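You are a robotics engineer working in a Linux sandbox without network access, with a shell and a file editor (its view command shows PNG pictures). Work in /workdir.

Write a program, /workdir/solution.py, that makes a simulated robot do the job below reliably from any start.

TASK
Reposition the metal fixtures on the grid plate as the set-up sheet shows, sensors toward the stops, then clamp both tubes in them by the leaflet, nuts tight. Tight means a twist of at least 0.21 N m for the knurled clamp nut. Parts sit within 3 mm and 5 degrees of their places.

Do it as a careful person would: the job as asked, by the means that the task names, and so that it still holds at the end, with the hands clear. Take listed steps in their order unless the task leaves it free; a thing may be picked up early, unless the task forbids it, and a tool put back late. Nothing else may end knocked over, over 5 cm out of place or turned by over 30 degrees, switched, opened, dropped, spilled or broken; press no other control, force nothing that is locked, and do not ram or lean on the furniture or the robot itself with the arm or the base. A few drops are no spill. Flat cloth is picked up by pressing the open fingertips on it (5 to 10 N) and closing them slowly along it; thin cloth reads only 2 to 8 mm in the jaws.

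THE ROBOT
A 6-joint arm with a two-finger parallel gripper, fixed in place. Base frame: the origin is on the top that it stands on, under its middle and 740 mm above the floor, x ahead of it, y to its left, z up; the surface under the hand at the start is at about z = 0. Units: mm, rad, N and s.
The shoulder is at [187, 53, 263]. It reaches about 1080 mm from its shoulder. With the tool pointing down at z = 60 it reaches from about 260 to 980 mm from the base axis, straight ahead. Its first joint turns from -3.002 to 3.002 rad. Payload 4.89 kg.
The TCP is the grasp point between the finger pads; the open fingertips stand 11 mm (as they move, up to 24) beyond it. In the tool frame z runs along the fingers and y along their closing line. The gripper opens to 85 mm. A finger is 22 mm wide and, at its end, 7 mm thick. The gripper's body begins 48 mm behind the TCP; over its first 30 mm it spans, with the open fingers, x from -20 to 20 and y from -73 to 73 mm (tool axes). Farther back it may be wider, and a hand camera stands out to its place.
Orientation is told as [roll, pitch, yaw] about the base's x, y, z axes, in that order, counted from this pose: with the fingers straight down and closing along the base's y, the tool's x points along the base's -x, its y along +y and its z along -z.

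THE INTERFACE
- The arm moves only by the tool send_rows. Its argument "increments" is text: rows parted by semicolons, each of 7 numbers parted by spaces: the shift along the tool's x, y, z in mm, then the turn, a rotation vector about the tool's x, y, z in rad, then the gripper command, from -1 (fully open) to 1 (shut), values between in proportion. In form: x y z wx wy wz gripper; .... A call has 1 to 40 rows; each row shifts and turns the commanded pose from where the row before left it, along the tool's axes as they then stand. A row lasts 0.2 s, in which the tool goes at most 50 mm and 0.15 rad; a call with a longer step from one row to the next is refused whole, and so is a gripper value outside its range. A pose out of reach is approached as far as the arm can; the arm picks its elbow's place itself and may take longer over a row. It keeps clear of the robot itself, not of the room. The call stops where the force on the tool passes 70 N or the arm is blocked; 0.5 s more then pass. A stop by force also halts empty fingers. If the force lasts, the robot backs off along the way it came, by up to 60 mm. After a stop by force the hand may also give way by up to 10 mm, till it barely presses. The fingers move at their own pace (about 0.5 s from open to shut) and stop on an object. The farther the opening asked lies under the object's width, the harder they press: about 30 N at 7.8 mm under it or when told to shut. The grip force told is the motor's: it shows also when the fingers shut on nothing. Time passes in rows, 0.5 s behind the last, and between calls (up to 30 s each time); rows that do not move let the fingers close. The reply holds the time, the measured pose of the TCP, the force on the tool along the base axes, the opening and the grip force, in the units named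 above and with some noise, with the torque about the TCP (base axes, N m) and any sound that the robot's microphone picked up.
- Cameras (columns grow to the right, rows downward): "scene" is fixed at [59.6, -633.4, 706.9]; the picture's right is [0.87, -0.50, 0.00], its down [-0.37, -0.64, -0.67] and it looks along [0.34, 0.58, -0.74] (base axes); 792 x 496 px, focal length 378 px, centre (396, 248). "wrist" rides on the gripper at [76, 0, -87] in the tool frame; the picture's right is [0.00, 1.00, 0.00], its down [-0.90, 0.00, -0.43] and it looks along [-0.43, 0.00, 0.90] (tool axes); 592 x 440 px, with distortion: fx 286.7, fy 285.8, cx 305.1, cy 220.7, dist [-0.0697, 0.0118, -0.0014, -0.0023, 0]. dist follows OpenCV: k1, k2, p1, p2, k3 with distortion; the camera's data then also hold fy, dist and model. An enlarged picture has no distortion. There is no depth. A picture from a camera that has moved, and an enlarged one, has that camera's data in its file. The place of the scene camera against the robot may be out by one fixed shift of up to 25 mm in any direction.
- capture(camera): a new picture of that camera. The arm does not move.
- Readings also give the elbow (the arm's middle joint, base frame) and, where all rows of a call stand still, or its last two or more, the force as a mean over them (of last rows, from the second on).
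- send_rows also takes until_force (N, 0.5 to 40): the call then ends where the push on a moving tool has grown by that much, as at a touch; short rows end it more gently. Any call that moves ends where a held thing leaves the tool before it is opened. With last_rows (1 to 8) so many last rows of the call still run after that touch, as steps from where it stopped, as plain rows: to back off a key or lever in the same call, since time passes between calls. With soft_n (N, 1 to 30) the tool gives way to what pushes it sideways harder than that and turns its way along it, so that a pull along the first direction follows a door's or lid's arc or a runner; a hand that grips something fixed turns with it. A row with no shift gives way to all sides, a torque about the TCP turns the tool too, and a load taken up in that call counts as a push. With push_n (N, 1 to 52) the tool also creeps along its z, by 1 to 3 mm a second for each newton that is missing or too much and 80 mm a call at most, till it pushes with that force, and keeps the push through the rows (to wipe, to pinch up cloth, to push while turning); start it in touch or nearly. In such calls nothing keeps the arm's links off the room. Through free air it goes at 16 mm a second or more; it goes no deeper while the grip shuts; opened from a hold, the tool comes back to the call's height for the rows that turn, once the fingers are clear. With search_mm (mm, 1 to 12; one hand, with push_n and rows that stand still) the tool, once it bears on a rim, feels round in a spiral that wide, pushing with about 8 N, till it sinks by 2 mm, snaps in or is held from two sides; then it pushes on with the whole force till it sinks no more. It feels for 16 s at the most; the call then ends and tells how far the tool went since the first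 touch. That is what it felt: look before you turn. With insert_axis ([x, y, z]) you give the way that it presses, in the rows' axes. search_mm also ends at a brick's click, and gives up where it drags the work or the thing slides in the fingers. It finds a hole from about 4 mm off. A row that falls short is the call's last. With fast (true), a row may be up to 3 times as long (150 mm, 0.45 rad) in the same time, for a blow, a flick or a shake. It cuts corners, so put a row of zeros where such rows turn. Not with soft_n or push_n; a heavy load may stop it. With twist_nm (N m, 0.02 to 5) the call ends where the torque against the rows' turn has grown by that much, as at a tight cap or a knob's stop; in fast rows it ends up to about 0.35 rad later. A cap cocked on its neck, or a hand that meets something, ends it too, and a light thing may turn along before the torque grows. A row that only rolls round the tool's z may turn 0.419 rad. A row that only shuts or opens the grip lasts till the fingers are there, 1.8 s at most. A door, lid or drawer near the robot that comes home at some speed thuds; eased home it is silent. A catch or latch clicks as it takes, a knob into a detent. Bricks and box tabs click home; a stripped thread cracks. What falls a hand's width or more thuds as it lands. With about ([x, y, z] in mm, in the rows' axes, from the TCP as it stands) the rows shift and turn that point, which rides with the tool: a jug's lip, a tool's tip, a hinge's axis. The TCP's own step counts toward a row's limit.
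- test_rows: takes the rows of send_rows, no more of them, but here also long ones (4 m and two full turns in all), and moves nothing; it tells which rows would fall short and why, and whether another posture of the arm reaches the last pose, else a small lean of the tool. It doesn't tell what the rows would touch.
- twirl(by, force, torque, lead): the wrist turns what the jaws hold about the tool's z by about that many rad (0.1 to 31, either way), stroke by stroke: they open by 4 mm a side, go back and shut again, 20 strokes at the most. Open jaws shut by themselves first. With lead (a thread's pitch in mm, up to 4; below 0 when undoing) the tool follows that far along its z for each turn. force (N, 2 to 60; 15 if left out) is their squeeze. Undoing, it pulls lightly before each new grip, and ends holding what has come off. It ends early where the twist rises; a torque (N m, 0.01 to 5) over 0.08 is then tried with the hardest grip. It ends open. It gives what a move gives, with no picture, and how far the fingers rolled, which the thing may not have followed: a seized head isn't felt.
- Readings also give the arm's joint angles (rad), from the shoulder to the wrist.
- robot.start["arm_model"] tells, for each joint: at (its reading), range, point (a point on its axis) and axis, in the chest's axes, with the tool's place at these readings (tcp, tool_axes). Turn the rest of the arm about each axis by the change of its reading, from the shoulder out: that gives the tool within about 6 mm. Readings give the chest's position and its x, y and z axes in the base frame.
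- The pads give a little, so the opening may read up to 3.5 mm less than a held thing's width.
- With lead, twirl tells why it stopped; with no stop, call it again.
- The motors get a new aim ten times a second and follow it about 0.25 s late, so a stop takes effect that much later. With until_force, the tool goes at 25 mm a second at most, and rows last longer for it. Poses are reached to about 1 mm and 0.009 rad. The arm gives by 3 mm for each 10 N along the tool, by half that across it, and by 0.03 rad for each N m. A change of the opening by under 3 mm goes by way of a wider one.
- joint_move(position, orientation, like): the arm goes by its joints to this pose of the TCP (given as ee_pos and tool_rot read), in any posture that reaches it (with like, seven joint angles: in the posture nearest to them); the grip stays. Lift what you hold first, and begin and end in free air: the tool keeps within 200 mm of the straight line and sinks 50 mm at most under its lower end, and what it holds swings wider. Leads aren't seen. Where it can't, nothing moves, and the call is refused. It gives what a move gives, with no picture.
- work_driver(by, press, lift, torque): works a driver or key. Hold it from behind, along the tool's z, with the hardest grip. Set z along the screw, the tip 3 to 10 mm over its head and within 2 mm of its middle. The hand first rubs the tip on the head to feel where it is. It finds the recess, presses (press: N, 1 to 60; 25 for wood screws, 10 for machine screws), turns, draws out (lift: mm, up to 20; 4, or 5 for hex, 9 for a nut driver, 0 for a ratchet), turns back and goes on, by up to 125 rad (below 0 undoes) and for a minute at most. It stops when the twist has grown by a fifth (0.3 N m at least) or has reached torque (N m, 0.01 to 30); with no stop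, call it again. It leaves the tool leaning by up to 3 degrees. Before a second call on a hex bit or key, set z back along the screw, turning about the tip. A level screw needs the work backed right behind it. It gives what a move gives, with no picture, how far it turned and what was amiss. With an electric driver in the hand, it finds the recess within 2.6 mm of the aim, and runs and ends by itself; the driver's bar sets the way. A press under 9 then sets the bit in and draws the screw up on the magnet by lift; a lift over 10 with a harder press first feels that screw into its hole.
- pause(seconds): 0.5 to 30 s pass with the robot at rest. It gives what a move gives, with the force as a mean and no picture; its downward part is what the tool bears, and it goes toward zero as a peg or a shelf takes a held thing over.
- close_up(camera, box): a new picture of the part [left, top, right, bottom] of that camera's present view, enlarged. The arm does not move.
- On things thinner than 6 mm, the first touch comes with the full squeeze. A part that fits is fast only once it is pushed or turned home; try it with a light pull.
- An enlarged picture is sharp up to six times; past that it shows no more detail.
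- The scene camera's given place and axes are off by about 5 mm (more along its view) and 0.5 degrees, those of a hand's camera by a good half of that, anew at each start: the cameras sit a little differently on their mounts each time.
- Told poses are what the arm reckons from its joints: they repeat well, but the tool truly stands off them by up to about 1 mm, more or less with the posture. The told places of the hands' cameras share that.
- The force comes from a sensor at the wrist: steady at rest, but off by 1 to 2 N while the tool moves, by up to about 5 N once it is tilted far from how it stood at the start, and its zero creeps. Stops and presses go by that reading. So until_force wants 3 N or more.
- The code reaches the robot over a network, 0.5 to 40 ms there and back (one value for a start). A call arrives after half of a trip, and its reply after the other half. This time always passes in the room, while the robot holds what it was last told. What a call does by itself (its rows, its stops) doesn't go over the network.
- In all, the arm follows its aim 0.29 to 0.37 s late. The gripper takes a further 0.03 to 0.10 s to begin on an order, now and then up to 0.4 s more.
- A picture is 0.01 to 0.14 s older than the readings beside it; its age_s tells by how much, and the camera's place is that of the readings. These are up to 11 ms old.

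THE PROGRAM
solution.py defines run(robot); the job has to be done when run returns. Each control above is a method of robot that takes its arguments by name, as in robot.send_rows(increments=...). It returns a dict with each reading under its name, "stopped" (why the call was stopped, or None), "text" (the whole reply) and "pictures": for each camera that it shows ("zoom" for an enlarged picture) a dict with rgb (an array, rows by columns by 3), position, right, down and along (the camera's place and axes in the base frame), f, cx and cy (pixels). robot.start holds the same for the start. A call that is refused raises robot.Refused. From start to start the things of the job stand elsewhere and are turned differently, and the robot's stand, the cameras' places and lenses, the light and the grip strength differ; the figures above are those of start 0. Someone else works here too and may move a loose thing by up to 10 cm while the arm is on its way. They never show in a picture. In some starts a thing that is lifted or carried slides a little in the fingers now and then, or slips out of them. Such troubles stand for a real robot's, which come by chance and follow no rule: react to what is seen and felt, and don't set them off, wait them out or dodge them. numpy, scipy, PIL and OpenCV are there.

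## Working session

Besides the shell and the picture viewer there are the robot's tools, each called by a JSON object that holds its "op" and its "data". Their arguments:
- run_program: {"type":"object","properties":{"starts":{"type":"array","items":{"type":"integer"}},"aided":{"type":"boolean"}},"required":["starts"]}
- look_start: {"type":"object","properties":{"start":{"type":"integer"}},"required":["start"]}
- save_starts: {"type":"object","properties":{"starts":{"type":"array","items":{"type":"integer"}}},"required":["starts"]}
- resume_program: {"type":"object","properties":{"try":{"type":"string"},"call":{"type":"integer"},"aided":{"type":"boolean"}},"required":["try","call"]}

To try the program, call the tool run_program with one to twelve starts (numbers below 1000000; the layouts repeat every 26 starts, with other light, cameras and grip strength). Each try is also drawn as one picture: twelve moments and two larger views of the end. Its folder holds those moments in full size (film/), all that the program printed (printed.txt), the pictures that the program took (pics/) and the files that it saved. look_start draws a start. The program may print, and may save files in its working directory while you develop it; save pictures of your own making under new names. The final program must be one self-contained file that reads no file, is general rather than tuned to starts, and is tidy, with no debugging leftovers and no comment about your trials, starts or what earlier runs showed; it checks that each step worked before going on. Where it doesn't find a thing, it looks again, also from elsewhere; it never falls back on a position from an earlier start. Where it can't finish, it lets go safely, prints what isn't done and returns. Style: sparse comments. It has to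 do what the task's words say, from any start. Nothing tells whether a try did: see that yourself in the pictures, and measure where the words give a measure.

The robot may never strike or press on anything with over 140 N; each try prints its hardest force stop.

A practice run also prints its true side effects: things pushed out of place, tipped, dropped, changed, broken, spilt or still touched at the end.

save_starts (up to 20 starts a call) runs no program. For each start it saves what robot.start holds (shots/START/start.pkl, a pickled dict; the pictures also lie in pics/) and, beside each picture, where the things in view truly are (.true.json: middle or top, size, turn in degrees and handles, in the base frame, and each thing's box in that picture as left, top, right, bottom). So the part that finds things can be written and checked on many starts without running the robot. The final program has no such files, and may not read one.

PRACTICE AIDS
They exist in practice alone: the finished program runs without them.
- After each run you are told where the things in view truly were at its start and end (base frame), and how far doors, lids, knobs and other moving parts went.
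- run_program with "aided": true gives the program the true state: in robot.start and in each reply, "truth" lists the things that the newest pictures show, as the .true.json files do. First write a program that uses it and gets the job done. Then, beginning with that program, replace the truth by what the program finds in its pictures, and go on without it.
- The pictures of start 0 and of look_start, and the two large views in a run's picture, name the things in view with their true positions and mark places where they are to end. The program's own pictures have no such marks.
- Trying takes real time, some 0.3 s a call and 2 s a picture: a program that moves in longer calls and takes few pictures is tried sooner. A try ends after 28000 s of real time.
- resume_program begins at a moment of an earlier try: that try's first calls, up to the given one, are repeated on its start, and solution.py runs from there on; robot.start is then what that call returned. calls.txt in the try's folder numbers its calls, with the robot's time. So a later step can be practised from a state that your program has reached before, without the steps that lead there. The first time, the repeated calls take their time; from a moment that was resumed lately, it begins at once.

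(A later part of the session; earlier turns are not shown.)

{"op": "run_program", "data": {"starts": [34,35,39,41,42,44,46,47,48,49,50,32]}}

```text
start 34: the program ran to its end; ended at 891 s after 322 calls; force stops 0; side effects: none; picture: runs/018_start34/film.png
truly, at the start (base frame, mm): vee fixture middle [385.0, 4.0, 30.0], turned -135.0 degrees; vee fixture middle [640.0, -251.0, 30.0], turned -135.0 degrees; vee fixture middle [442.0, 60.0, 30.0], turned -135.0 degrees; vee fixture middle [696.0, -194.0, 30.0], turned -135.0 degrees; end stop middle [454.0, 185.0, 10.0], turned -128.0 degrees; end stop middle [725.0, -166.0, 43.0], turned -135.0 degrees; sensor post middle [276.0, -173.0, 38.0], turned -56.0 degrees; sensor post middle [837.0, -357.0, 38.0], turned -84.0 degrees; cut tube middle [277.0, 168.0, 31.0], turned 45.0 degrees; cut tube middle [317.0, 136.0, 31.0], turned 45.0 degrees; clamp strap middle [781.0, -270.0, 10.0], turned -28.0 degrees; thick washer middle [887.0, -394.0, 4.0], turned 24.0 degrees; clamp strap middle [456.0, -300.0, 10.0], turned -110.0 degrees; thick washer middle [857.0, -290.0, 4.0], turned -134.0 degrees; knurled clamp nut middle [606.0, -404.0, 10.0], turned -158.0 degrees; knurled clamp nut middle [671.0, -462.0, 10.0], turned 146.0 degrees
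truly, at the end (base frame, mm): vee fixture middle [442.0, -81.0, 30.0], turned -45.0 degrees; vee fixture middle [555.0, -195.0, 30.0], turned -45.0 degrees; vee fixture middle [498.0, -25.0, 30.0], turned -45.0 degrees; vee fixture middle [612.0, -138.0, 30.0], turned 135.0 degrees; end stop middle [470.0, 3.0, 43.0], turned -45.0 degrees; end stop middle [413.0, -53.0, 43.0], turned -45.0 degrees; sensor post middle [580.0, -219.0, 43.0], turned -45.0 degrees; sensor post middle [636.0, -163.0, 43.0], turned -45.0 degrees; cut tube middle [493.0, -132.0, 55.0], turned -45.0 degrees; cut tube middle [550.0, -76.0, 55.0], turned -45.0 degrees; clamp strap middle [554.0, -138.0, 70.0], turned 135.0 degrees; thick washer middle [555.0, -138.0, 84.0], turned 24.0 degrees; clamp strap middle [498.0, -81.0, 70.0], turned -45.0 degrees; knurled clamp nut middle [499.0, -81.0, 98.0], turned 147.0 degrees; knurled clamp nut middle [555.0, -138.0, 98.0], turned 89.0 degrees; leaflet middle [894.0, -78.0, 133.0], turned -45.0 degrees

start 35: the program ran to its end; ended at 876 s after 311 calls; force stops 0; side effects: none; picture: runs/018_start35/film.png
truly, at the start (base frame, mm): vee fixture middle [385.0, 4.0, 30.0], turned -135.0 degrees; vee fixture middle [640.0, -251.0, 30.0], turned -135.0 degrees; vee fixture middle [442.0, 60.0, 30.0], turned -135.0 degrees; vee fixture middle [696.0, -194.0, 30.0], turned -135.0 degrees; end stop middle [470.0, 88.0, 43.0], turned -135.0 degrees; end stop middle [725.0, -166.0, 43.0], turned -135.0 degrees; sensor post middle [459.0, -269.0, 15.0], turned 120.0 degrees; sensor post middle [352.0, -207.0, 38.0], turned -33.0 degrees; cut tube middle [277.0, 168.0, 31.0], turned 45.0 degrees; cut tube middle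 [317.0, 136.0, 31.0], turned 45.0 degrees; clamp strap middle [517.0, -405.0, 10.0], turned -111.0 degrees; thick washer middle [418.0, -234.0, 4.0], turned -89.0 degrees; clamp strap middle [776.0, -345.0, 10.0], turned 166.0 degrees; thick washer middle [871.0, -293.0, 4.0], turned 128.0 degrees; knurled clamp nut middle [688.0, -407.0, 10.0], turned 146.0 degrees; knurled clamp nut middle [642.0, -486.0, 10.0], turned -151.0 degrees
truly, at the end (base frame, mm): vee fixture middle [442.0, -81.0, 30.0], turned -45.0 degrees; vee fixture middle [555.0, -195.0, 30.0], turned -45.0 degrees; vee fixture middle [498.0, -25.0, 30.0], turned 135.0 degrees; vee fixture middle [612.0, -138.0, 30.0], turned 135.0 degrees; end stop middle [470.0, 4.0, 43.0], turned -45.0 degrees; end stop middle [414.0, -53.0, 43.0], turned -45.0 degrees; sensor post middle [637.0, -163.0, 43.0], turned -45.0 degrees; sensor post middle [580.0, -219.0, 43.0], turned -45.0 degrees; cut tube middle [493.0, -132.0, 55.0], turned -45.0 degrees; cut tube middle [549.0, -75.0, 55.0], turned -45.0 degrees; clamp strap middle [498.0, -81.0, 70.0], turned -45.0 degrees; clamp strap middle [556.0, -138.0, 70.0], turned -45.0 degrees; thick washer middle [556.0, -137.0, 84.0], turned 129.0 degrees; knurled clamp nut middle [499.0, -81.0, 98.0], turned 49.0 degrees; knurled clamp nut middle [555.0, -138.0, 98.0], turned 117.0 degrees; leaflet middle [872.0, -86.0, 133.0], turned -48.0 degrees
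washer: the grip missed

start 39: the program ran to its end; ended at 866 s after 300 calls; force stops 0; side effects: none; picture: runs/018_start39/film.png
truly, at the start (base frame, mm): vee fixture middle [385.0, 4.0, 30.0], turned -135.0 degrees; vee fixture middle [640.0, -251.0, 30.0], turned -135.0 degrees; vee fixture middle [442.0, 60.0, 30.0], turned -135.0 degrees; vee fixture middle [696.0, -194.0, 30.0], turned -135.0 degrees; end stop middle [470.0, 88.0, 43.0], turned -135.0 degrees; end stop middle [725.0, -166.0, 43.0], turned -135.0 degrees; sensor post middle [316.0, -195.0, 38.0], turned 173.0 degrees; sensor post middle [455.0, -305.0, 38.0], turned -155.0 degrees; cut tube middle [277.0, 168.0, 31.0], turned 45.0 degrees; cut tube middle [317.0, 136.0, 31.0], turned 45.0 degrees; clamp strap middle [796.0, -258.0, 10.0], turned -42.0 degrees; thick washer middle [714.0, -490.0, 4.0], turned 33.0 degrees; clamp strap middle [824.0, -421.0, 10.0], turned -131.0 degrees; thick washer middle [716.0, -309.0, 4.0], turned -43.0 degrees; knurled clamp nut middle [521.0, -375.0, 10.0], turned 44.0 degrees; knurled clamp nut middle [651.0, -476.0, 10.0], turned -93.0 degrees
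truly, at the end (base frame, mm): vee fixture middle [442.0, -81.0, 30.0], turned -45.0 degrees; vee fixture middle [555.0, -194.0, 30.0], turned -45.0 degrees; vee fixture middle [499.0, -24.0, 30.0], turned 135.0 degrees; vee fixture middle [612.0, -138.0, 30.0], turned 135.0 degrees; end stop middle [470.0, 3.0, 43.0], turned -45.0 degrees; end stop middle [413.0, -53.0, 43.0], turned -45.0 degrees; sensor post middle [580.0, -219.0, 43.0], turned -45.0 degrees; sensor post middle [636.0, -163.0, 43.0], turned -45.0 degrees; cut tube middle [493.0, -132.0, 55.0], turned -45.0 degrees; cut tube middle [549.0, -75.0, 55.0], turned -45.0 degrees; clamp strap middle [498.0, -82.0, 70.0], turned -45.0 degrees; clamp strap middle [555.0, -139.0, 70.0], turned -45.0 degrees; knurled clamp nut middle [499.0, -81.0, 98.0], turned 7.0 degrees; knurled clamp nut middle [555.0, -138.0, 98.0], turned -144.0 degrees; leaflet middle [890.0, -79.0, 133.0], turned -43.0 degrees; set-up sheet middle [519.0, 253.0, 133.0], turned -45.0 degrees

start 41: the program ran to its end; ended at 897 s after 334 calls; force stops 0; side effects: none; picture: runs/018_start41/film.png
truly, at the start (base frame, mm): vee fixture middle [385.0, 4.0, 30.0], turned -135.0 degrees; vee fixture middle [640.0, -251.0, 30.0], turned -135.0 degrees; vee fixture middle [442.0, 60.0, 30.0], turned -135.0 degrees; vee fixture middle [696.0, -194.0, 30.0], turned -135.0 degrees; end stop middle [470.0, 88.0, 43.0], turned -135.0 degrees; end stop middle [712.0, -77.0, 10.0], turned 15.0 degrees; sensor post middle [318.0, -223.0, 38.0], turned -126.0 degrees; sensor post middle [741.0, -338.0, 38.0], turned -20.0 degrees; cut tube middle [277.0, 168.0, 31.0], turned 45.0 degrees; cut tube middle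 [317.0, 136.0, 31.0], turned 45.0 degrees; clamp strap middle [811.0, -249.0, 10.0], turned -50.0 degrees; thick washer middle [631.0, -534.0, 4.0], turned -121.0 degrees; clamp strap middle [881.0, -408.0, 10.0], turned -172.0 degrees; thick washer middle [544.0, -464.0, 4.0], turned 35.0 degrees; knurled clamp nut middle [682.0, -409.0, 10.0], turned -27.0 degrees; knurled clamp nut middle [758.0, -458.0, 10.0], turned 179.0 degrees
truly, at the end (base frame, mm): vee fixture middle [442.0, -81.0, 30.0], turned -45.0 degrees; vee fixture middle [555.0, -195.0, 30.0], turned -45.0 degrees; vee fixture middle [499.0, -25.0, 30.0], turned 135.0 degrees; vee fixture middle [612.0, -138.0, 30.0], turned -45.0 degrees; end stop middle [470.0, 4.0, 43.0], turned -45.0 degrees; end stop middle [414.0, -53.0, 43.0], turned -45.0 degrees; sensor post middle [580.0, -219.0, 43.0], turned -45.0 degrees; sensor post middle [636.0, -163.0, 43.0], turned -45.0 degrees; cut tube middle [492.0, -132.0, 55.0], turned -45.0 degrees; cut tube middle [548.0, -75.0, 55.0], turned -45.0 degrees; clamp strap middle [498.0, -81.0, 70.0], turned -45.0 degrees; thick washer middle [555.0, -137.0, 84.0], turned -91.0 degrees; clamp strap middle [556.0, -137.0, 70.0], turned 135.0 degrees; thick washer middle [499.0, -81.0, 84.0], turned 65.0 degrees; knurled clamp nut middle [499.0, -81.0, 98.0], turned -118.0 degrees; knurled clamp nut middle [555.0, -138.0, 98.0], turned 76.0 degrees
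stop: it has to be laid down elsewhere for a proper grip

start 42: the program ran to its end; ended at 923 s after 328 calls; force stops 0; side effects: none; picture: runs/018_start42/film.png
truly, at the start (base frame, mm): vee fixture middle [385.0, 4.0, 30.0], turned -135.0 degrees; vee fixture middle [640.0, -251.0, 30.0], turned -135.0 degrees; vee fixture middle [442.0, 60.0, 30.0], turned -135.0 degrees; vee fixture middle [696.0, -194.0, 30.0], turned -135.0 degrees; end stop middle [532.0, 120.0, 10.0], turned 44.0 degrees; end stop middle [725.0, -166.0, 43.0], turned -135.0 degrees; sensor post middle [353.0, 92.0, 38.0], turned 162.0 degrees; sensor post middle [432.0, -283.0, 38.0], turned 168.0 degrees; cut tube middle [277.0, 168.0, 31.0], turned 45.0 degrees; cut tube middle [317.0, 136.0, 31.0], turned 45.0 degrees; clamp strap middle [774.0, -303.0, 10.0], turned 151.0 degrees; thick washer middle [874.0, -406.0, 4.0], turned -157.0 degrees; clamp strap middle [802.0, -398.0, 10.0], turned -44.0 degrees; thick washer middle [694.0, -437.0, 4.0], turned 112.0 degrees; knurled clamp nut middle [672.0, -531.0, 10.0], turned 74.0 degrees; knurled clamp nut middle [726.0, -483.0, 10.0], turned 67.0 degrees
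truly, at the end (base frame, mm): vee fixture middle [442.0, -81.0, 30.0], turned -45.0 degrees; vee fixture middle [555.0, -194.0, 30.0], turned -45.0 degrees; vee fixture middle [498.0, -25.0, 30.0], turned -45.0 degrees; vee fixture middle [612.0, -138.0, 30.0], turned 135.0 degrees; end stop middle [470.0, 3.0, 43.0], turned -45.0 degrees; end stop middle [414.0, -53.0, 43.0], turned -45.0 degrees; sensor post middle [580.0, -219.0, 43.0], turned -45.0 degrees; sensor post middle [636.0, -162.0, 43.0], turned -45.0 degrees; cut tube middle [493.0, -132.0, 55.0], turned -45.0 degrees; cut tube middle [548.0, -75.0, 55.0], turned -45.0 degrees; clamp strap middle [498.0, -82.0, 70.0], turned -45.0 degrees; thick washer middle [556.0, -138.0, 84.0], turned -158.0 degrees; clamp strap middle [555.0, -138.0, 70.0], turned -45.0 degrees; knurled clamp nut middle [555.0, -138.0, 98.0], turned -18.0 degrees; knurled clamp nut middle [499.0, -81.0, 98.0], turned 11.0 degrees; leaflet middle [873.0, -110.0, 133.0], turned -44.0 degrees

start 44: the program ran to its end; ended at 940 s after 347 calls; force stops 0; side effects: none; picture: runs/018_start44/film.png
truly, at the start (base frame, mm): vee fixture middle [385.0, 4.0, 30.0], turned -135.0 degrees; vee fixture middle [640.0, -251.0, 30.0], turned -135.0 degrees; vee fixture middle [542.0, 103.0, 10.0], turned 47.0 degrees; vee fixture middle [696.0, -194.0, 30.0], turned -135.0 degrees; end stop middle [470.0, 88.0, 43.0], turned -135.0 degrees; end stop middle [725.0, -166.0, 43.0], turned -135.0 degrees; sensor post middle [285.0, -199.0, 38.0], turned 6.0 degrees; sensor post middle [457.0, -436.0, 38.0], turned 172.0 degrees; cut tube middle [277.0, 168.0, 31.0], turned 45.0 degrees; cut tube middle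 [317.0, 136.0, 31.0], turned 45.0 degrees; clamp strap middle [826.0, -278.0, 10.0], turned -48.0 degrees; thick washer middle [429.0, -293.0, 4.0], turned -44.0 degrees; clamp strap middle [779.0, -399.0, 10.0], turned 45.0 degrees; thick washer middle [908.0, -312.0, 4.0], turned -144.0 degrees; knurled clamp nut middle [632.0, -448.0, 10.0], turned -168.0 degrees; knurled clamp nut middle [661.0, -546.0, 10.0], turned 117.0 degrees
truly, at the end (base frame, mm): vee fixture middle [442.0, -81.0, 30.0], turned -45.0 degrees; vee fixture middle [555.0, -195.0, 30.0], turned -45.0 degrees; vee fixture middle [499.0, -25.0, 30.0], turned 135.0 degrees; vee fixture middle [611.0, -138.0, 30.0], turned 135.0 degrees; end stop middle [470.0, 3.0, 43.0], turned -45.0 degrees; end stop middle [414.0, -53.0, 43.0], turned -45.0 degrees; sensor post middle [580.0, -219.0, 43.0], turned -45.0 degrees; sensor post middle [636.0, -163.0, 43.0], turned -45.0 degrees; cut tube middle [492.0, -132.0, 55.0], turned -45.0 degrees; cut tube middle [549.0, -75.0, 55.0], turned -45.0 degrees; clamp strap middle [499.0, -81.0, 70.0], turned -45.0 degrees; thick washer middle [499.0, -81.0, 84.0], turned -17.0 degrees; clamp strap middle [556.0, -138.0, 70.0], turned 134.0 degrees; thick washer middle [556.0, -137.0, 84.0], turned -143.0 degrees; knurled clamp nut middle [499.0, -81.0, 98.0], turned 69.0 degrees; knurled clamp nut middle [555.0, -138.0, 98.0], turned 28.0 degrees
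vee: it slipped out

start 46: the program ran to its end; ended at 895 s after 302 calls; force stops 0; side effects: none; picture: runs/018_start46/film.png
truly, at the start (base frame, mm): vee fixture middle [385.0, 4.0, 30.0], turned -135.0 degrees; vee fixture middle [640.0, -251.0, 30.0], turned -135.0 degrees; vee fixture middle [442.0, 60.0, 30.0], turned -135.0 degrees; vee fixture middle [696.0, -194.0, 30.0], turned -135.0 degrees; end stop middle [470.0, 88.0, 43.0], turned -135.0 degrees; end stop middle [725.0, -166.0, 43.0], turned -135.0 degrees; sensor post middle [342.0, 61.0, 38.0], turned 139.0 degrees; sensor post middle [389.0, -177.0, 38.0], turned -156.0 degrees; cut tube middle [214.0, 238.0, 15.0], turned 107.0 degrees; cut tube middle [317.0, 136.0, 31.0], turned 45.0 degrees; clamp strap middle [469.0, -351.0, 10.0], turned 100.0 degrees; thick washer middle [832.0, -402.0, 4.0], turned -51.0 degrees; clamp strap middle [815.0, -303.0, 10.0], turned -83.0 degrees; thick washer middle [614.0, -450.0, 4.0], turned -49.0 degrees; knurled clamp nut middle [564.0, -417.0, 10.0], turned -6.0 degrees; knurled clamp nut middle [658.0, -540.0, 10.0], turned -162.0 degrees
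truly, at the end (base frame, mm): vee fixture middle [442.0, -81.0, 30.0], turned -45.0 degrees; vee fixture middle [555.0, -194.0, 30.0], turned -45.0 degrees; vee fixture middle [498.0, -25.0, 30.0], turned 135.0 degrees; vee fixture middle [612.0, -138.0, 30.0], turned 135.0 degrees; end stop middle [470.0, 3.0, 43.0], turned -45.0 degrees; end stop middle [413.0, -53.0, 43.0], turned -45.0 degrees; sensor post middle [580.0, -219.0, 43.0], turned -45.0 degrees; sensor post middle [636.0, -162.0, 43.0], turned -45.0 degrees; cut tube middle [493.0, -132.0, 55.0], turned -45.0 degrees; cut tube middle [549.0, -75.0, 55.0], turned -45.0 degrees; clamp strap middle [498.0, -81.0, 70.0], turned 135.0 degrees; thick washer middle [555.0, -137.0, 84.0], turned -48.0 degrees; clamp strap middle [555.0, -138.0, 70.0], turned -45.0 degrees; knurled clamp nut middle [499.0, -81.0, 98.0], turned -63.0 degrees; knurled clamp nut middle [555.0, -138.0, 98.0], turned 132.0 degrees

start 47: the program ran to its end; ended at 923 s after 345 calls; force stops 0; side effects: none; picture: runs/018_start47/film.png
truly, at the start (base frame, mm): vee fixture middle [275.0, -270.0, 30.0], turned -180.0 degrees; vee fixture middle [275.0, -630.0, 30.0], turned -180.0 degrees; vee fixture middle [355.0, -270.0, 30.0], turned -180.0 degrees; vee fixture middle [355.0, -630.0, 30.0], turned -180.0 degrees; end stop middle [395.0, -270.0, 43.0], turned -180.0 degrees; end stop middle [395.0, -630.0, 43.0], turned -180.0 degrees; sensor post middle [75.0, -592.0, 38.0], turned 28.0 degrees; sensor post middle [112.0, -508.0, 38.0], turned 40.0 degrees; cut tube middle [315.0, -77.0, 31.0], turned 0.0 degrees; cut tube middle [321.0, -128.0, 31.0], turned 0.0 degrees; clamp strap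 middle [318.0, -868.0, 10.0], turned 0.0 degrees; thick washer middle [157.0, -843.0, 4.0], turned -2.0 degrees; clamp strap middle [389.0, -901.0, 10.0], turned 0.0 degrees; thick washer middle [150.0, -711.0, 4.0], turned -61.0 degrees; knurled clamp nut middle [312.0, -723.0, 10.0], turned -54.0 degrees; knurled clamp nut middle [224.0, -881.0, 10.0], turned 149.0 degrees
truly, at the end (base frame, mm): vee fixture middle [255.0, -370.0, 30.0], turned -90.0 degrees; vee fixture middle [255.0, -530.0, 30.0], turned -90.0 degrees; vee fixture middle [335.0, -370.0, 30.0], turned 90.0 degrees; vee fixture middle [335.0, -530.0, 30.0], turned 90.0 degrees; end stop middle [335.0, -330.0, 43.0], turned -90.0 degrees; end stop middle [255.0, -330.0, 43.0], turned -90.0 degrees; sensor post middle [255.0, -565.0, 43.0], turned -90.0 degrees; sensor post middle [335.0, -565.0, 43.0], turned -90.0 degrees; cut tube middle [255.0, -441.0, 55.0], turned -90.0 degrees; cut tube middle [335.0, -440.0, 55.0], turned -90.0 degrees; clamp strap middle [295.0, -409.0, 70.0], turned 90.0 degrees; thick washer middle [295.0, -489.0, 84.0], turned 13.0 degrees; clamp strap middle [295.0, -489.0, 70.0], turned 90.0 degrees; knurled clamp nut middle [295.0, -410.0, 98.0], turned -118.0 degrees; knurled clamp nut middle [295.0, -490.0, 98.0], turned 78.0 degrees; leaflet middle [575.0, -655.0, 133.0], turned -89.0 degrees
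vee: it slipped out

start 48: the program ran to its end; ended at 897 s after 302 calls; force stops 0; side effects: none; picture: runs/018_start48/film.png
truly, at the start (base frame, mm): vee fixture middle [275.0, -270.0, 30.0], turned -180.0 degrees; vee fixture middle [275.0, -630.0, 30.0], turned -180.0 degrees; vee fixture middle [355.0, -270.0, 30.0], turned -180.0 degrees; vee fixture middle [355.0, -630.0, 30.0], turned -180.0 degrees; end stop middle [395.0, -270.0, 43.0], turned -180.0 degrees; end stop middle [395.0, -630.0, 43.0], turned -180.0 degrees; sensor post middle [242.0, -192.0, 38.0], turned -99.0 degrees; sensor post middle [56.0, -396.0, 38.0], turned 113.0 degrees; cut tube middle [315.0, -77.0, 31.0], turned 0.0 degrees; cut tube middle [321.0, -128.0, 31.0], turned 0.0 degrees; clamp strap middle [262.0, -885.0, 10.0], turned -20.0 degrees; thick washer middle [296.0, -736.0, 4.0], turned 60.0 degrees; clamp strap middle [355.0, -841.0, 10.0], turned 163.0 degrees; thick washer middle [154.0, -750.0, 4.0], turned -143.0 degrees; knurled clamp nut middle [108.0, -565.0, 10.0], turned 178.0 degrees; knurled clamp nut middle [58.0, -770.0, 10.0], turned -56.0 degrees
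truly, at the end (base frame, mm): vee fixture middle [255.0, -370.0, 30.0], turned -90.0 degrees; vee fixture middle [255.0, -530.0, 30.0], turned -90.0 degrees; vee fixture middle [335.0, -370.0, 30.0], turned 90.0 degrees; vee fixture middle [335.0, -530.0, 30.0], turned 90.0 degrees; end stop middle [335.0, -330.0, 43.0], turned -90.0 degrees; end stop middle [255.0, -330.0, 43.0], turned -90.0 degrees; sensor post middle [255.0, -565.0, 43.0], turned -90.0 degrees; sensor post middle [335.0, -565.0, 43.0], turned -90.0 degrees; cut tube middle [255.0, -441.0, 55.0], turned -90.0 degrees; cut tube middle [335.0, -441.0, 55.0], turned -90.0 degrees; clamp strap middle [296.0, -489.0, 70.0], turned 90.0 degrees; thick washer middle [296.0, -410.0, 84.0], turned 59.0 degrees; clamp strap middle [295.0, -410.0, 70.0], turned -91.0 degrees; thick washer middle [296.0, -490.0, 84.0], turned -128.0 degrees; knurled clamp nut middle [295.0, -410.0, 98.0], turned 107.0 degrees; knurled clamp nut middle [295.0, -490.0, 98.0], turned -126.0 degrees

start 49: the program ran to its end; ended at 862 s after 298 calls; force stops 0; side effects: none; picture: runs/018_start49/film.png
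truly, at the start (base frame, mm): vee fixture middle [385.0, 4.0, 30.0], turned -135.0 degrees; vee fixture middle [640.0, -251.0, 30.0], turned -135.0 degrees; vee fixture middle [442.0, 60.0, 30.0], turned -135.0 degrees; vee fixture middle [697.0, -194.0, 30.0], turned -135.0 degrees; end stop middle [470.0, 88.0, 43.0], turned -135.0 degrees; end stop middle [725.0, -166.0, 43.0], turned -135.0 degrees; sensor post middle [469.0, -267.0, 38.0], turned -177.0 degrees; sensor post middle [706.0, -540.0, 38.0], turned -110.0 degrees; cut tube middle [277.0, 168.0, 31.0], turned 45.0 degrees; cut tube middle [317.0, 136.0, 31.0], turned 45.0 degrees; clamp strap middle [759.0, -272.0, 10.0], turned -42.0 degrees; thick washer middle [469.0, -368.0, 4.0], turned -41.0 degrees; clamp strap middle [866.0, -309.0, 10.0], turned 18.0 degrees; thick washer middle [402.0, -317.0, 4.0], turned 95.0 degrees; knurled clamp nut middle [485.0, -510.0, 10.0], turned 164.0 degrees; knurled clamp nut middle [648.0, -428.0, 10.0], turned -103.0 degrees
truly, at the end (base frame, mm): vee fixture middle [442.0, -81.0, 30.0], turned -45.0 degrees; vee fixture middle [555.0, -194.0, 30.0], turned -45.0 degrees; vee fixture middle [499.0, -25.0, 30.0], turned 135.0 degrees; vee fixture middle [612.0, -138.0, 30.0], turned 135.0 degrees; end stop middle [470.0, 3.0, 43.0], turned -45.0 degrees; end stop middle [414.0, -53.0, 43.0], turned -45.0 degrees; sensor post middle [636.0, -162.0, 43.0], turned -45.0 degrees; sensor post middle [580.0, -219.0, 43.0], turned -45.0 degrees; cut tube middle [492.0, -131.0, 55.0], turned -45.0 degrees; cut tube middle [549.0, -75.0, 55.0], turned -45.0 degrees; clamp strap middle [498.0, -82.0, 70.0], turned -45.0 degrees; thick washer middle [555.0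, -138.0, 84.0], turned -17.0 degrees; clamp strap middle [555.0, -139.0, 70.0], turned 134.0 degrees; thick washer middle [499.0, -82.0, 84.0], turned 125.0 degrees; knurled clamp nut middle [555.0, -138.0, 98.0], turned 86.0 degrees; knurled clamp nut middle [499.0, -81.0, 98.0], turned 179.0 degrees

start 50: the program ran to its end; ended at 972 s after 362 calls; force stops 0; side effects: none; picture: runs/018_start50/film.png
truly, at the start (base frame, mm): vee fixture middle [421.0, -32.0, 30.0], turned -135.0 degrees; vee fixture middle [675.0, -286.0, 30.0], turned -135.0 degrees; vee fixture middle [477.0, 25.0, 30.0], turned -135.0 degrees; vee fixture middle [732.0, -230.0, 30.0], turned -135.0 degrees; end stop middle [506.0, 53.0, 43.0], turned -135.0 degrees; end stop middle [760.0, -202.0, 43.0], turned -135.0 degrees; sensor post middle [425.0, -299.0, 38.0], turned -40.0 degrees; sensor post middle [547.0, -480.0, 38.0], turned 170.0 degrees; cut tube middle [227.0, 206.0, 15.0], turned 103.0 degrees; cut tube middle [353.0, 101.0, 31.0], turned 45.0 degrees; clamp strap middle [877.0, -480.0, 10.0], turned 96.0 degrees; thick washer middle [941.0, -390.0, 4.0], turned -92.0 degrees; clamp strap middle [868.0, -358.0, 10.0], turned -63.0 degrees; thick washer middle [509.0, -431.0, 4.0], turned -135.0 degrees; knurled clamp nut middle [769.0, -361.0, 10.0], turned 75.0 degrees; knurled clamp nut middle [654.0, -521.0, 10.0], turned -118.0 degrees
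truly, at the end (base frame, mm): vee fixture middle [478.0, -117.0, 30.0], turned -45.0 degrees; vee fixture middle [591.0, -230.0, 30.0], turned -45.0 degrees; vee fixture middle [534.0, -60.0, 30.0], turned 135.0 degrees; vee fixture middle [647.0, -173.0, 30.0], turned 135.0 degrees; end stop middle [505.0, -32.0, 43.0], turned -45.0 degrees; end stop middle [449.0, -88.0, 43.0], turned -45.0 degrees; sensor post middle [672.0, -198.0, 43.0], turned -45.0 degrees; sensor post middle [615.0, -254.0, 43.0], turned -45.0 degrees; cut tube middle [527.0, -166.0, 55.0], turned 135.0 degrees; cut tube middle [585.0, -111.0, 55.0], turned -45.0 degrees; clamp strap middle [590.0, -174.0, 70.0], turned 135.0 degrees; thick washer middle [591.0, -174.0, 84.0], turned -93.0 degrees; clamp strap middle [534.0, -116.0, 70.0], turned -45.0 degrees; knurled clamp nut middle [534.0, -117.0, 98.0], turned -11.0 degrees; knurled clamp nut middle [590.0, -173.0, 98.0], turned 138.0 degrees; leaflet middle [912.0, -113.0, 133.0], turned -44.0 degrees
tube: it is not seen where it should be

start 32: the program ran to its end; ended at 874 s after 312 calls; force stops 0; side effects: none; picture: runs/018_start32/film.png
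truly, at the start (base frame, mm): vee fixture middle [275.0, -270.0, 30.0], turned -180.0 degrees; vee fixture middle [275.0, -630.0, 30.0], turned -180.0 degrees; vee fixture middle [355.0, -270.0, 30.0], turned -180.0 degrees; vee fixture middle [355.0, -630.0, 30.0], turned -180.0 degrees; end stop middle [395.0, -270.0, 43.0], turned -180.0 degrees; end stop middle [395.0, -630.0, 43.0], turned -180.0 degrees; sensor post middle [99.0, -305.0, 38.0], turned -13.0 degrees; sensor post middle [89.0, -461.0, 38.0], turned -50.0 degrees; cut tube middle [315.0, -77.0, 31.0], turned 0.0 degrees; cut tube middle [321.0, -128.0, 31.0], turned 0.0 degrees; clamp strap middle [320.0, -766.0, 10.0], turned -13.0 degrees; thick washer middle [364.0, -885.0, 4.0], turned 119.0 degrees; clamp strap middle [-3.0, -592.0, 10.0], turned -15.0 degrees; thick washer middle [67.0, -726.0, 4.0], turned 30.0 degrees; knurled clamp nut middle [156.0, -721.0, 10.0], turned -26.0 degrees; knurled clamp nut middle [220.0, -759.0, 10.0], turned 41.0 degrees
truly, at the end (base frame, mm): vee fixture middle [255.0, -370.0, 30.0], turned -90.0 degrees; vee fixture middle [255.0, -530.0, 30.0], turned -90.0 degrees; vee fixture middle [335.0, -370.0, 30.0], turned 90.0 degrees; vee fixture middle [335.0, -530.0, 30.0], turned 90.0 degrees; end stop middle [335.0, -330.0, 43.0], turned -90.0 degrees; end stop middle [255.0, -330.0, 43.0], turned -90.0 degrees; sensor post middle [255.0, -565.0, 43.0], turned -90.0 degrees; sensor post middle [335.0, -565.0, 43.0], turned -90.0 degrees; cut tube middle [255.0, -441.0, 55.0], turned -90.0 degrees; cut tube middle [335.0, -441.0, 55.0], turned -90.0 degrees; clamp strap middle [296.0, -489.0, 70.0], turned 90.0 degrees; thick washer middle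 [296.0, -490.0, 84.0], turned -91.0 degrees; clamp strap middle [296.0, -410.0, 70.0], turned 90.0 degrees; knurled clamp nut middle [295.0, -410.0, 98.0], turned -83.0 degrees; knurled clamp nut middle [295.0, -490.0, 98.0], turned -38.0 degrees; leaflet middle [541.0, -689.0, 133.0], turned -95.0 degrees
```

```bash
cd /workdir; ls runs | tail -3; f(){ n=$(grep -n MISHAP runs/$1/log.txt | head -1 | cut -d: -f1); sed -n "$((n-$2)),$((n+$3))p" runs/$1/log.txt | grep -v "VIEW\|rows [0-9]* {} .* 8[45]\.[0-9] None" | sed "s/\['t: .*//" | cut -c1-170; echo; }; f 018_start44 8 20; f 018_start47 8 20; f 018_start41 14 24; f 018_start50 6 24
```

```text
018_start48
018_start49
018_start50
  204 measure vee [22] 1.0 [-0.12  0.04 -0.02] [0.02 0.03 0.15]
  204 rows 2 {} [ 551.8 -486.9   89.5] [ 0.25  0.31 -0.03] [ 0.5 -0.1  0.5] 70.3 None 
  205 rows 2 {} [ 551.5 -487.    54.3] [ 0.06  0.18 -0.02] [ 0.7 -0.1  0.6] 70.3 None 
  205 rows 8 {'until_force': 8} [ 551.7 -486.6   25. ] [0.26 0.58 0.48] [0.4 0.3 0.7] 70.3 None 
  206 rows 2 {} [ 551.9 -486.8   25.4] [0.46 0.38 0.88] [ 0.3 -0.2  0.7] 52.1 None 
  206 gripped 52.1 [-0.58 -0.59  0.66] [-0.05  0.05  0.07]
  207 rows 4 {'until_force': 30} [ 551.7 -486.6   44.3] [ 0.26  0.58 -0.22] [ 0.6 -0.4 -2.9] 52.1 None 
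  211 rows 27 {} [488.9 -12.7 160.5] [ 0.94  0.63 76.85] [-0.6 -0.5 -0.9] 0.0 stopped in row 24: the held thing left the tool; the commanded pose is now the measured one 
  211 MISHAP it slipped out
  214 rows 3 {} [488.8 -12.7 160.6] [-0.1  0.   0.1] [-0.3 -0.8 -0.5] 0.0 None 
  214 rows 2 {} [488.8 -12.7 160.5] [-0.1  0.   0. ] [-0.4 -0.9 -0.1] 7.9 None 
  214 rows 1 {} [488.6 -12.6 170. ] [-0.3  0.1  0. ] [-0.4 -1.   0.3] 7.9 None 
  223 found vee 1.12 [91.44 80.12 27.51] [-1.   -0.    0.01]
  223 ===== vee [-80.  40.  18.] from [91.44 80.12 28.  ] t 169.7
  224 plan w 52 cost 0.42 tilts 0.0 0.0 False True
  227 measure vee [26] 1.19 [-0.62  0.13 -0.01] [-0.01  0.05 -0.06]
  227 rows 2 {} [ 647.9 -117.6  106.1] [-0.35 -0.21  0.34] [0.2 0.1 0.5] 70.1 None 
  227 rows 2 {} [ 648.3 -117.5   71. ] [ 0.55 -0.28  0.34] [ 0.2 -0.1  0.4] 70.1 None 
  228 rows 8 {'until_force': 8} [ 648.1 -117.5   40.8] [ 0.35 -0.28  0.17] [ 0.1 -0.3  0.7] 70.1 None 
  229 rows 2 {} [ 648.  -117.5   40.9] [ 0.25 -0.28  0.27] [ 1.1 -0.4  0.5] 52.1 None 

  204 measure vee [22] 1.0 [ 0.53 -0.79 -0.11] [0.02 0.01 0.27]
  205 rows 2 {} [ 354.7 -629.   109.6] [-0.13  0.05 -0.03] [-0.6  0.5  0.2] 70.3 None 
  205 rows 2 {} [ 355.1 -629.6   86.7] [-0.28  0.25  0.16] [-0.2  0.3  0. ] 70.3 None 
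  206 rows 11 {'until_force': 8} [ 355.2 -629.7   45. ] [-0.18  0.15  0.47] [-0.5  0.4  0. ] 70.3 None 
  207 rows 2 {} [ 355.2 -629.7   45.3] [-0.18  0.15  0.77] [-0.6 -0.3 -0.1] 52.1 None 
  207 gripped 52.1 [-0.18 -0.15  0.77] [ 0.09  0.24 -0.27]
  208 rows 4 {'until_force': 30} [ 355.  -629.4   64.6] [-0.38  0.45  0.07] [-0.9  1.2 -2.9] 52.1 None 
  210 rows 19 {} [ 334.2 -528.1   84.8] [-0.45  0.65  6.39] [-0.2  0.2 -0.5] 0.0 stopped in row 16: the held thing left the tool; the commanded pose is now the measured o
  210 MISHAP it slipped out
  211 rows 3 {} [ 334.2 -528.2   84.8] [ 0.  -0.1  0. ] [-0.2 -0.1 -0.8] 0.0 None 
  211 rows 2 {} [ 334.2 -528.2   84.8] [ 0.  -0.1  0. ] [-0.2 -0.1 -0.8] 8.0 None 
  212 rows 3 {} [ 334.1 -528.9  169.7] [-0.1 -0.8 -0.1] [-0.6  0.7 -0.4] 8.0 None 
  220 found vee 0.95 [107.36  52.27  27.84] [-1.   -0.01  0.  ]
  220 ===== vee [80. 40. 18.] from [107.36  52.27  28.  ] t 165.8
  221 plan w 52 cost 0.42 tilts 0.0 0.0 False True
  224 measure vee [26] 1.09 [-0.21 -0.63 -0.13] [ 0.02 -0.01  0.36]
  225 rows 2 {} [ 346.6 -556.4  105.6] [-0.22 -0.11 -0.04] [-0.5  1.1 -0.2] 70.3 None 
  225 rows 2 {} [ 346.6 -556.5   69.9] [-0.08  0.42 -0.63] [0.  0.9 0.5] 70.3 None 
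  226 rows 8 {'until_force': 8} [ 346.5 -556.6   40.7] [-0.18  0.32  0.18] [-0.6  0.8  0.2] 70.3 None 
  227 rows 2 {} [ 346.5 -556.6   40.7] [-0.18  0.32  0.18] [0.  1.  0.2] 52.1 None 

  238 holes 17 0.04
  238 measure stop [27] 1.54 [ 0.08  0.21 -0.09] [ 0.1  -0.05 -0.26]
  238 placed True 0.45
  238 ===== stop [-120.  -40.   18.] from [100.93 154.64  12.88] t 184.3
  243 measure stop [28, 29] 1.19 [ 0.22 -0.57 -2.34] [-2.72  3.    0.51]
  245 rows 2 {} [707.4 -71.9  90. ] [ 0.07 -0.25 -0.09] [-0.2 -0.1  0.5] 74.5 None 
  247 rows 17 {'until_force': 8} [708.1 -71.7  25.4] [ 0.79 -0.06  0.28] [0.4 0.5 0.4] 74.5 None 
  248 rows 2 {} [708.  -71.4  25.9] [0.69 0.24 0.78] [2.3 1.8 2.2] 61.9 None 
  248 MISHAP it has to be laid down elsewhere for a proper grip
  249 rows 3 {} [708.  -71.4  25.9] [0.69 0.24 0.78] [2.6 1.3 2.3] 61.9 None 
  251 rows 9 {'until_force': 25} [707.3 -72.   70.2] [-0.01 -0.36  0.08] [ 0.2 -0.1 -3.9] 61.9 None 
  254 rows 20 {} [ 445.5 -381.7   51.7] [ 0.27  0.23 -0.21] [ 0.3  0.3 -3.5] 61.9 None 
  256 rows 13 {'until_force': 6} [ 445.7 -381.8   25.8] [ 0.44  0.11 25.8 ] [ 0.   0.5 -1.8] 61.9 stopped in row 9: the force on the tool changed by as much as was asked;
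  257 rows 2 {} [ 445.7 -381.8   25.8] [0.44 0.11 0.  ] [0.4 0.3 0.3] 70.3 None 
  257 rows 3 {} [ 445.6 -382.   111. ] [ 0.34 -0.09  0.2 ] [-0.2 -0.1 -0.5] 70.3 None 
  263 found stop 1.23 [ 134.65 -249.38    8.93] [-1.   -0.01  0.  ]
  263 ===== stop [-120.  -40.   18.] from [ 134.65 -249.38   10.  ] t 222.0
  264 plan w 34 cost 0.36 tilts 45.0 45.0 False True
  267 measure stop [33] 1.32 [-0.12  0.32  0.01] [ 0.04 -0.03  0.04]
  267 rows 2 {} [ 456.9 -368.5   92. ] [0.14 0.35 0.44] [-1.3  0.7  0.4] 52.4 None 
  267 rows 2 {} [ 456.7 -368.3   55.9] [ 0.08  0.27 -0.34] [-1.4  0.3  0. ] 52.4 None 
  268 rows 8 {'until_force': 8} [ 456.6 -368.3   26.9] [-0.02  0.27  0.46] [-1.3  0.5  0.5] 52.4 None 
  269 rows 2 {} [ 456.7 -368.2   27.1] [0.08 0.37 0.66] [-0.9  0.5  0.1] 33.8 None 
  269 gripped 33.8 [-0.24 -0.2   0.69] [ 0.04 -0.02 -0.28]

  308 placed True 1.15
  308 ===== tube [ -9.  -40.   55.7] from [-484.4   269.49   12.5 ] t 300.5
  309 plan w 25 cost 0.21 tilts 16.73 7.5 True True
  312 measure tube [40] -0.0 [3.05 1.98 0.  ] [ 0.   -0.   -0.58]
  312 MISHAP it is not seen where it should be
  318 rows 16 {} [478.3 368.1 316. ] [ -43.05 -146.26   62.14] [ 0.2  0.2 -0.5] 84.8 stopped in row 8: the arm was blocked (hand on something outside); the commanded pose
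  318 rows 6 {} [482.6 372.9 313.6] [-60.11 -75.08  44.54] [-0.6  0.3 -0.5] 84.8 stopped in row 2: the arm was blocked (hand on something outside); the commanded pose is 
  319 rows 10 {} [481.9 372.5 313.7] [ -11.89 -134.32   44.64] [-1.3  0.5 -2.4] 84.8 stopped in row 2: the arm was blocked (hand on something outside); the commanded pose
  319 rows 9 {} [480.5 371.9 314. ] [-35.61 -66.75  30.31] [-0.6  0.2 -0.4] 84.8 stopped in row 2: the arm was blocked (hand on something outside); the commanded pose is 
  319 rows 8 {} [479.3 371.1 314.2] [-91.05 -69.64  60.34] [-1.1  0.3 -2.6] 84.8 stopped in row 2: the arm was blocked (hand on something outside); the commanded pose is 
  320 rows 10 {} [478.2 370.  313.7] [  36.1  -183.62   59.84] [0.2 0.  0.4] 84.8 stopped in row 2: the arm was blocked (hand on something outside); the commanded pose is
  321 found tube 0.0 [-484.4   269.49   12.5 ] [-0.  0.  1.]
```

View /workdir/runs/018_start39/film.png

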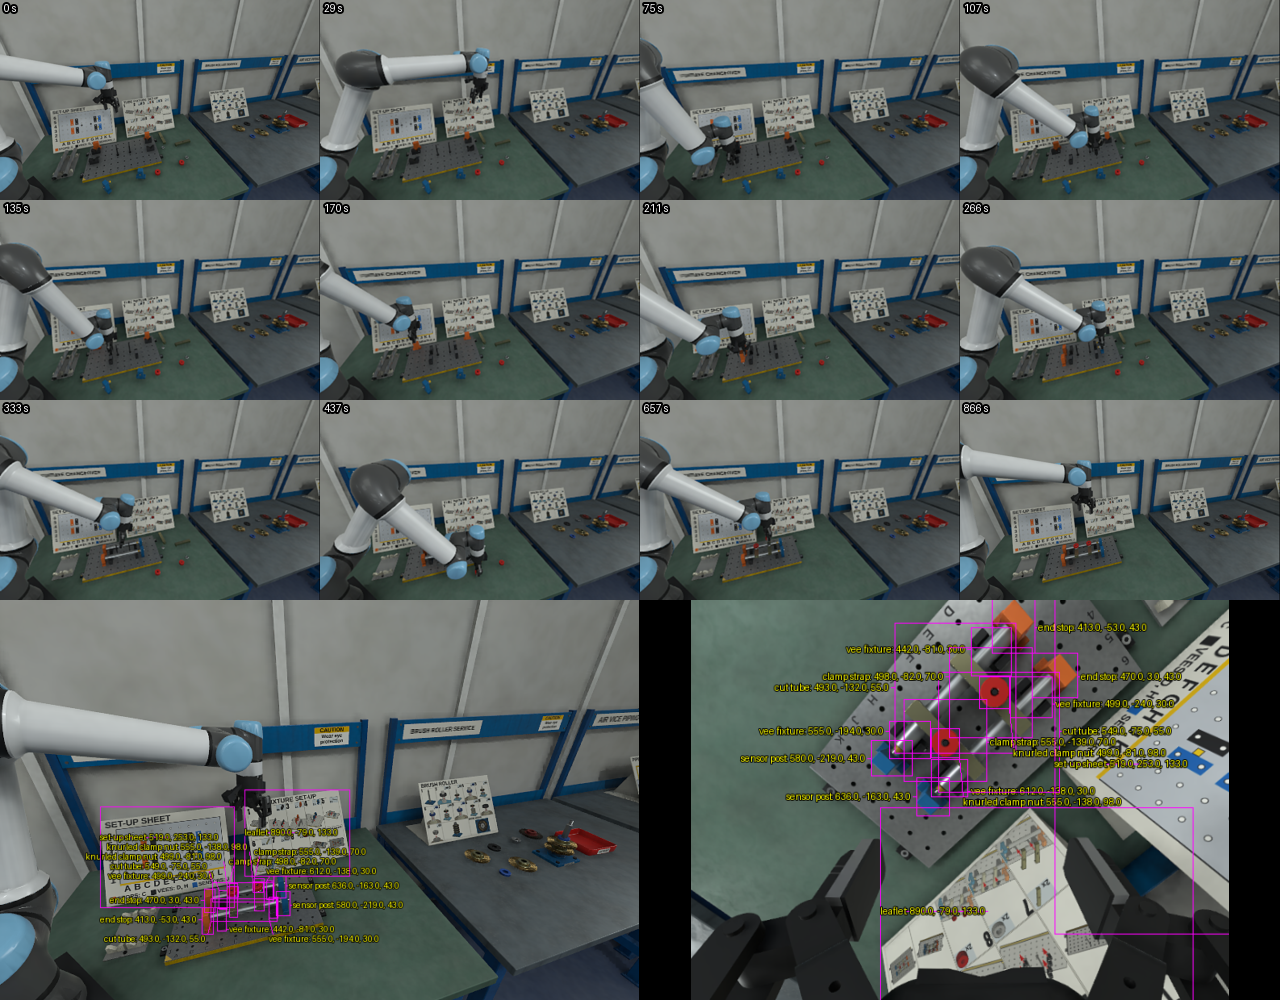

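```bash
cd /workdir; grep -c "blocked" runs/01[2-8]*/log.txt | grep -v ":0"; grep -n "found tube\|found rack\|===== tube\|MISHAP\|blocked" runs/018_start50/log.txt | cut -c1-150; n=$(grep -n MISHAP runs/018_start50/log.txt | head -1 | cut -d: -f1); sed -n "$n,$((n+14))p" runs/018_start50/log.txt | cut -c1-100;  ./py exp/notes.py 18_50 f4 f5 f40 f41 f42 f43 f0 f3
```

```text
runs/018_start50/log.txt:6
28:   38 found rack 1.2 [-347.11   20.44    2.14] [-0.  0.  1.]
41:  144 found tube 1.29 [-321.31   26.62   31.57] [-0.  0.  1.]
42:  144 found tube 0.81 [-484.4   269.49   12.03] [-0.02  0.    1.  ]
248:  291 ===== tube [-9.  40.  55.7] from [-321.31   26.62   30.5 ] t 272.1
275:  308 ===== tube [ -9.  -40.   55.7] from [-484.4   269.49   12.5 ] t 300.5
280:  312 MISHAP it is not seen where it should be
287:  318 rows 16 {} [478.3 368.1 316. ] [ -43.05 -146.26   62.14] [ 0.2  0.2 -0.5] 84.8 stopped in row 8: the arm was blocked (hand on something outs
288:  318 rows 6 {} [482.6 372.9 313.6] [-60.11 -75.08  44.54] [-0.6  0.3 -0.5] 84.8 stopped in row 2: the arm was blocked (hand on something outside)
289:  319 rows 10 {} [481.9 372.5 313.7] [ -11.89 -134.32   44.64] [-1.3  0.5 -2.4] 84.8 stopped in row 2: the arm was blocked (hand on something outs
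290:  319 rows 9 {} [480.5 371.9 314. ] [-35.61 -66.75  30.31] [-0.6  0.2 -0.4] 84.8 stopped in row 2: the arm was blocked (hand on something outside)
291:  319 rows 8 {} [479.3 371.1 314.2] [-91.05 -69.64  60.34] [-1.1  0.3 -2.6] 84.8 stopped in row 2: the arm was blocked (hand on something outside)
292:  320 rows 10 {} [478.2 370.  313.7] [  36.1  -183.62   59.84] [0.2 0.  0.4] 84.8 stopped in row 2: the arm was blocked (hand on something outside
293:  321 found tube 0.0 [-484.4   269.49   12.5 ] [-0.  0.  1.]
312:  343 found tube 1.47 [-485.73   11.92   10.58] [ 0.04 -0.    1.  ]
313:  343 ===== tube [ -9.  -40.   55.7] from [-485.73   11.92   10.58] t 345.9
  312 MISHAP it is not seen where it should be
  313 rows 1 {} [404.4 389.8 196. ] [0.45 0.63 0.46] [-0.7 -0.3  0.7] 84.8 None ['t: 308.3', 'mean f
  313 rows 2 {} [404.4 389.8 195.9] [0.45 0.63 0.36] [-0.6 -0.4  0.8] 84.8 None ['t: 309.4', 'mean f
  314 rows 8 {} [408.7 447.5 302.7] [ 0.35 -0.53 -0.23] [-0.7 -0.2  0.3] 84.8 None ['t: 311.8', 'mea
  315 VIEW 41
  316 rows 9 {} [439.3 298.1 293.9] [ 1.    0.8  -0.15] [-0.1 -0.5 -1.2] 84.8 None ['t: 314.4', 'mea
  317 VIEW 42
  318 rows 16 {} [478.3 368.1 316. ] [ -43.05 -146.26   62.14] [ 0.2  0.2 -0.5] 84.8 stopped in row 
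  318 rows 6 {} [482.6 372.9 313.6] [-60.11 -75.08  44.54] [-0.6  0.3 -0.5] 84.8 stopped in row 2: t
  319 rows 10 {} [481.9 372.5 313.7] [ -11.89 -134.32   44.64] [-1.3  0.5 -2.4] 84.8 stopped in row 
  319 rows 9 {} [480.5 371.9 314. ] [-35.61 -66.75  30.31] [-0.6  0.2 -0.4] 84.8 stopped in row 2: t
  319 rows 8 {} [479.3 371.1 314.2] [-91.05 -69.64  60.34] [-1.1  0.3 -2.6] 84.8 stopped in row 2: t
  320 rows 10 {} [478.2 370.  313.7] [  36.1  -183.62   59.84] [0.2 0.  0.4] 84.8 stopped in row 2: 
  321 found tube 0.0 [-484.4   269.49   12.5 ] [-0.  0.  1.]
  323 rows 9 {} [334.5 212.1 382.9] [-0.15  0.36 -0.03] [-0.3  0.5  0.2] 84.8 None ['t: 325.7', 'mea
```

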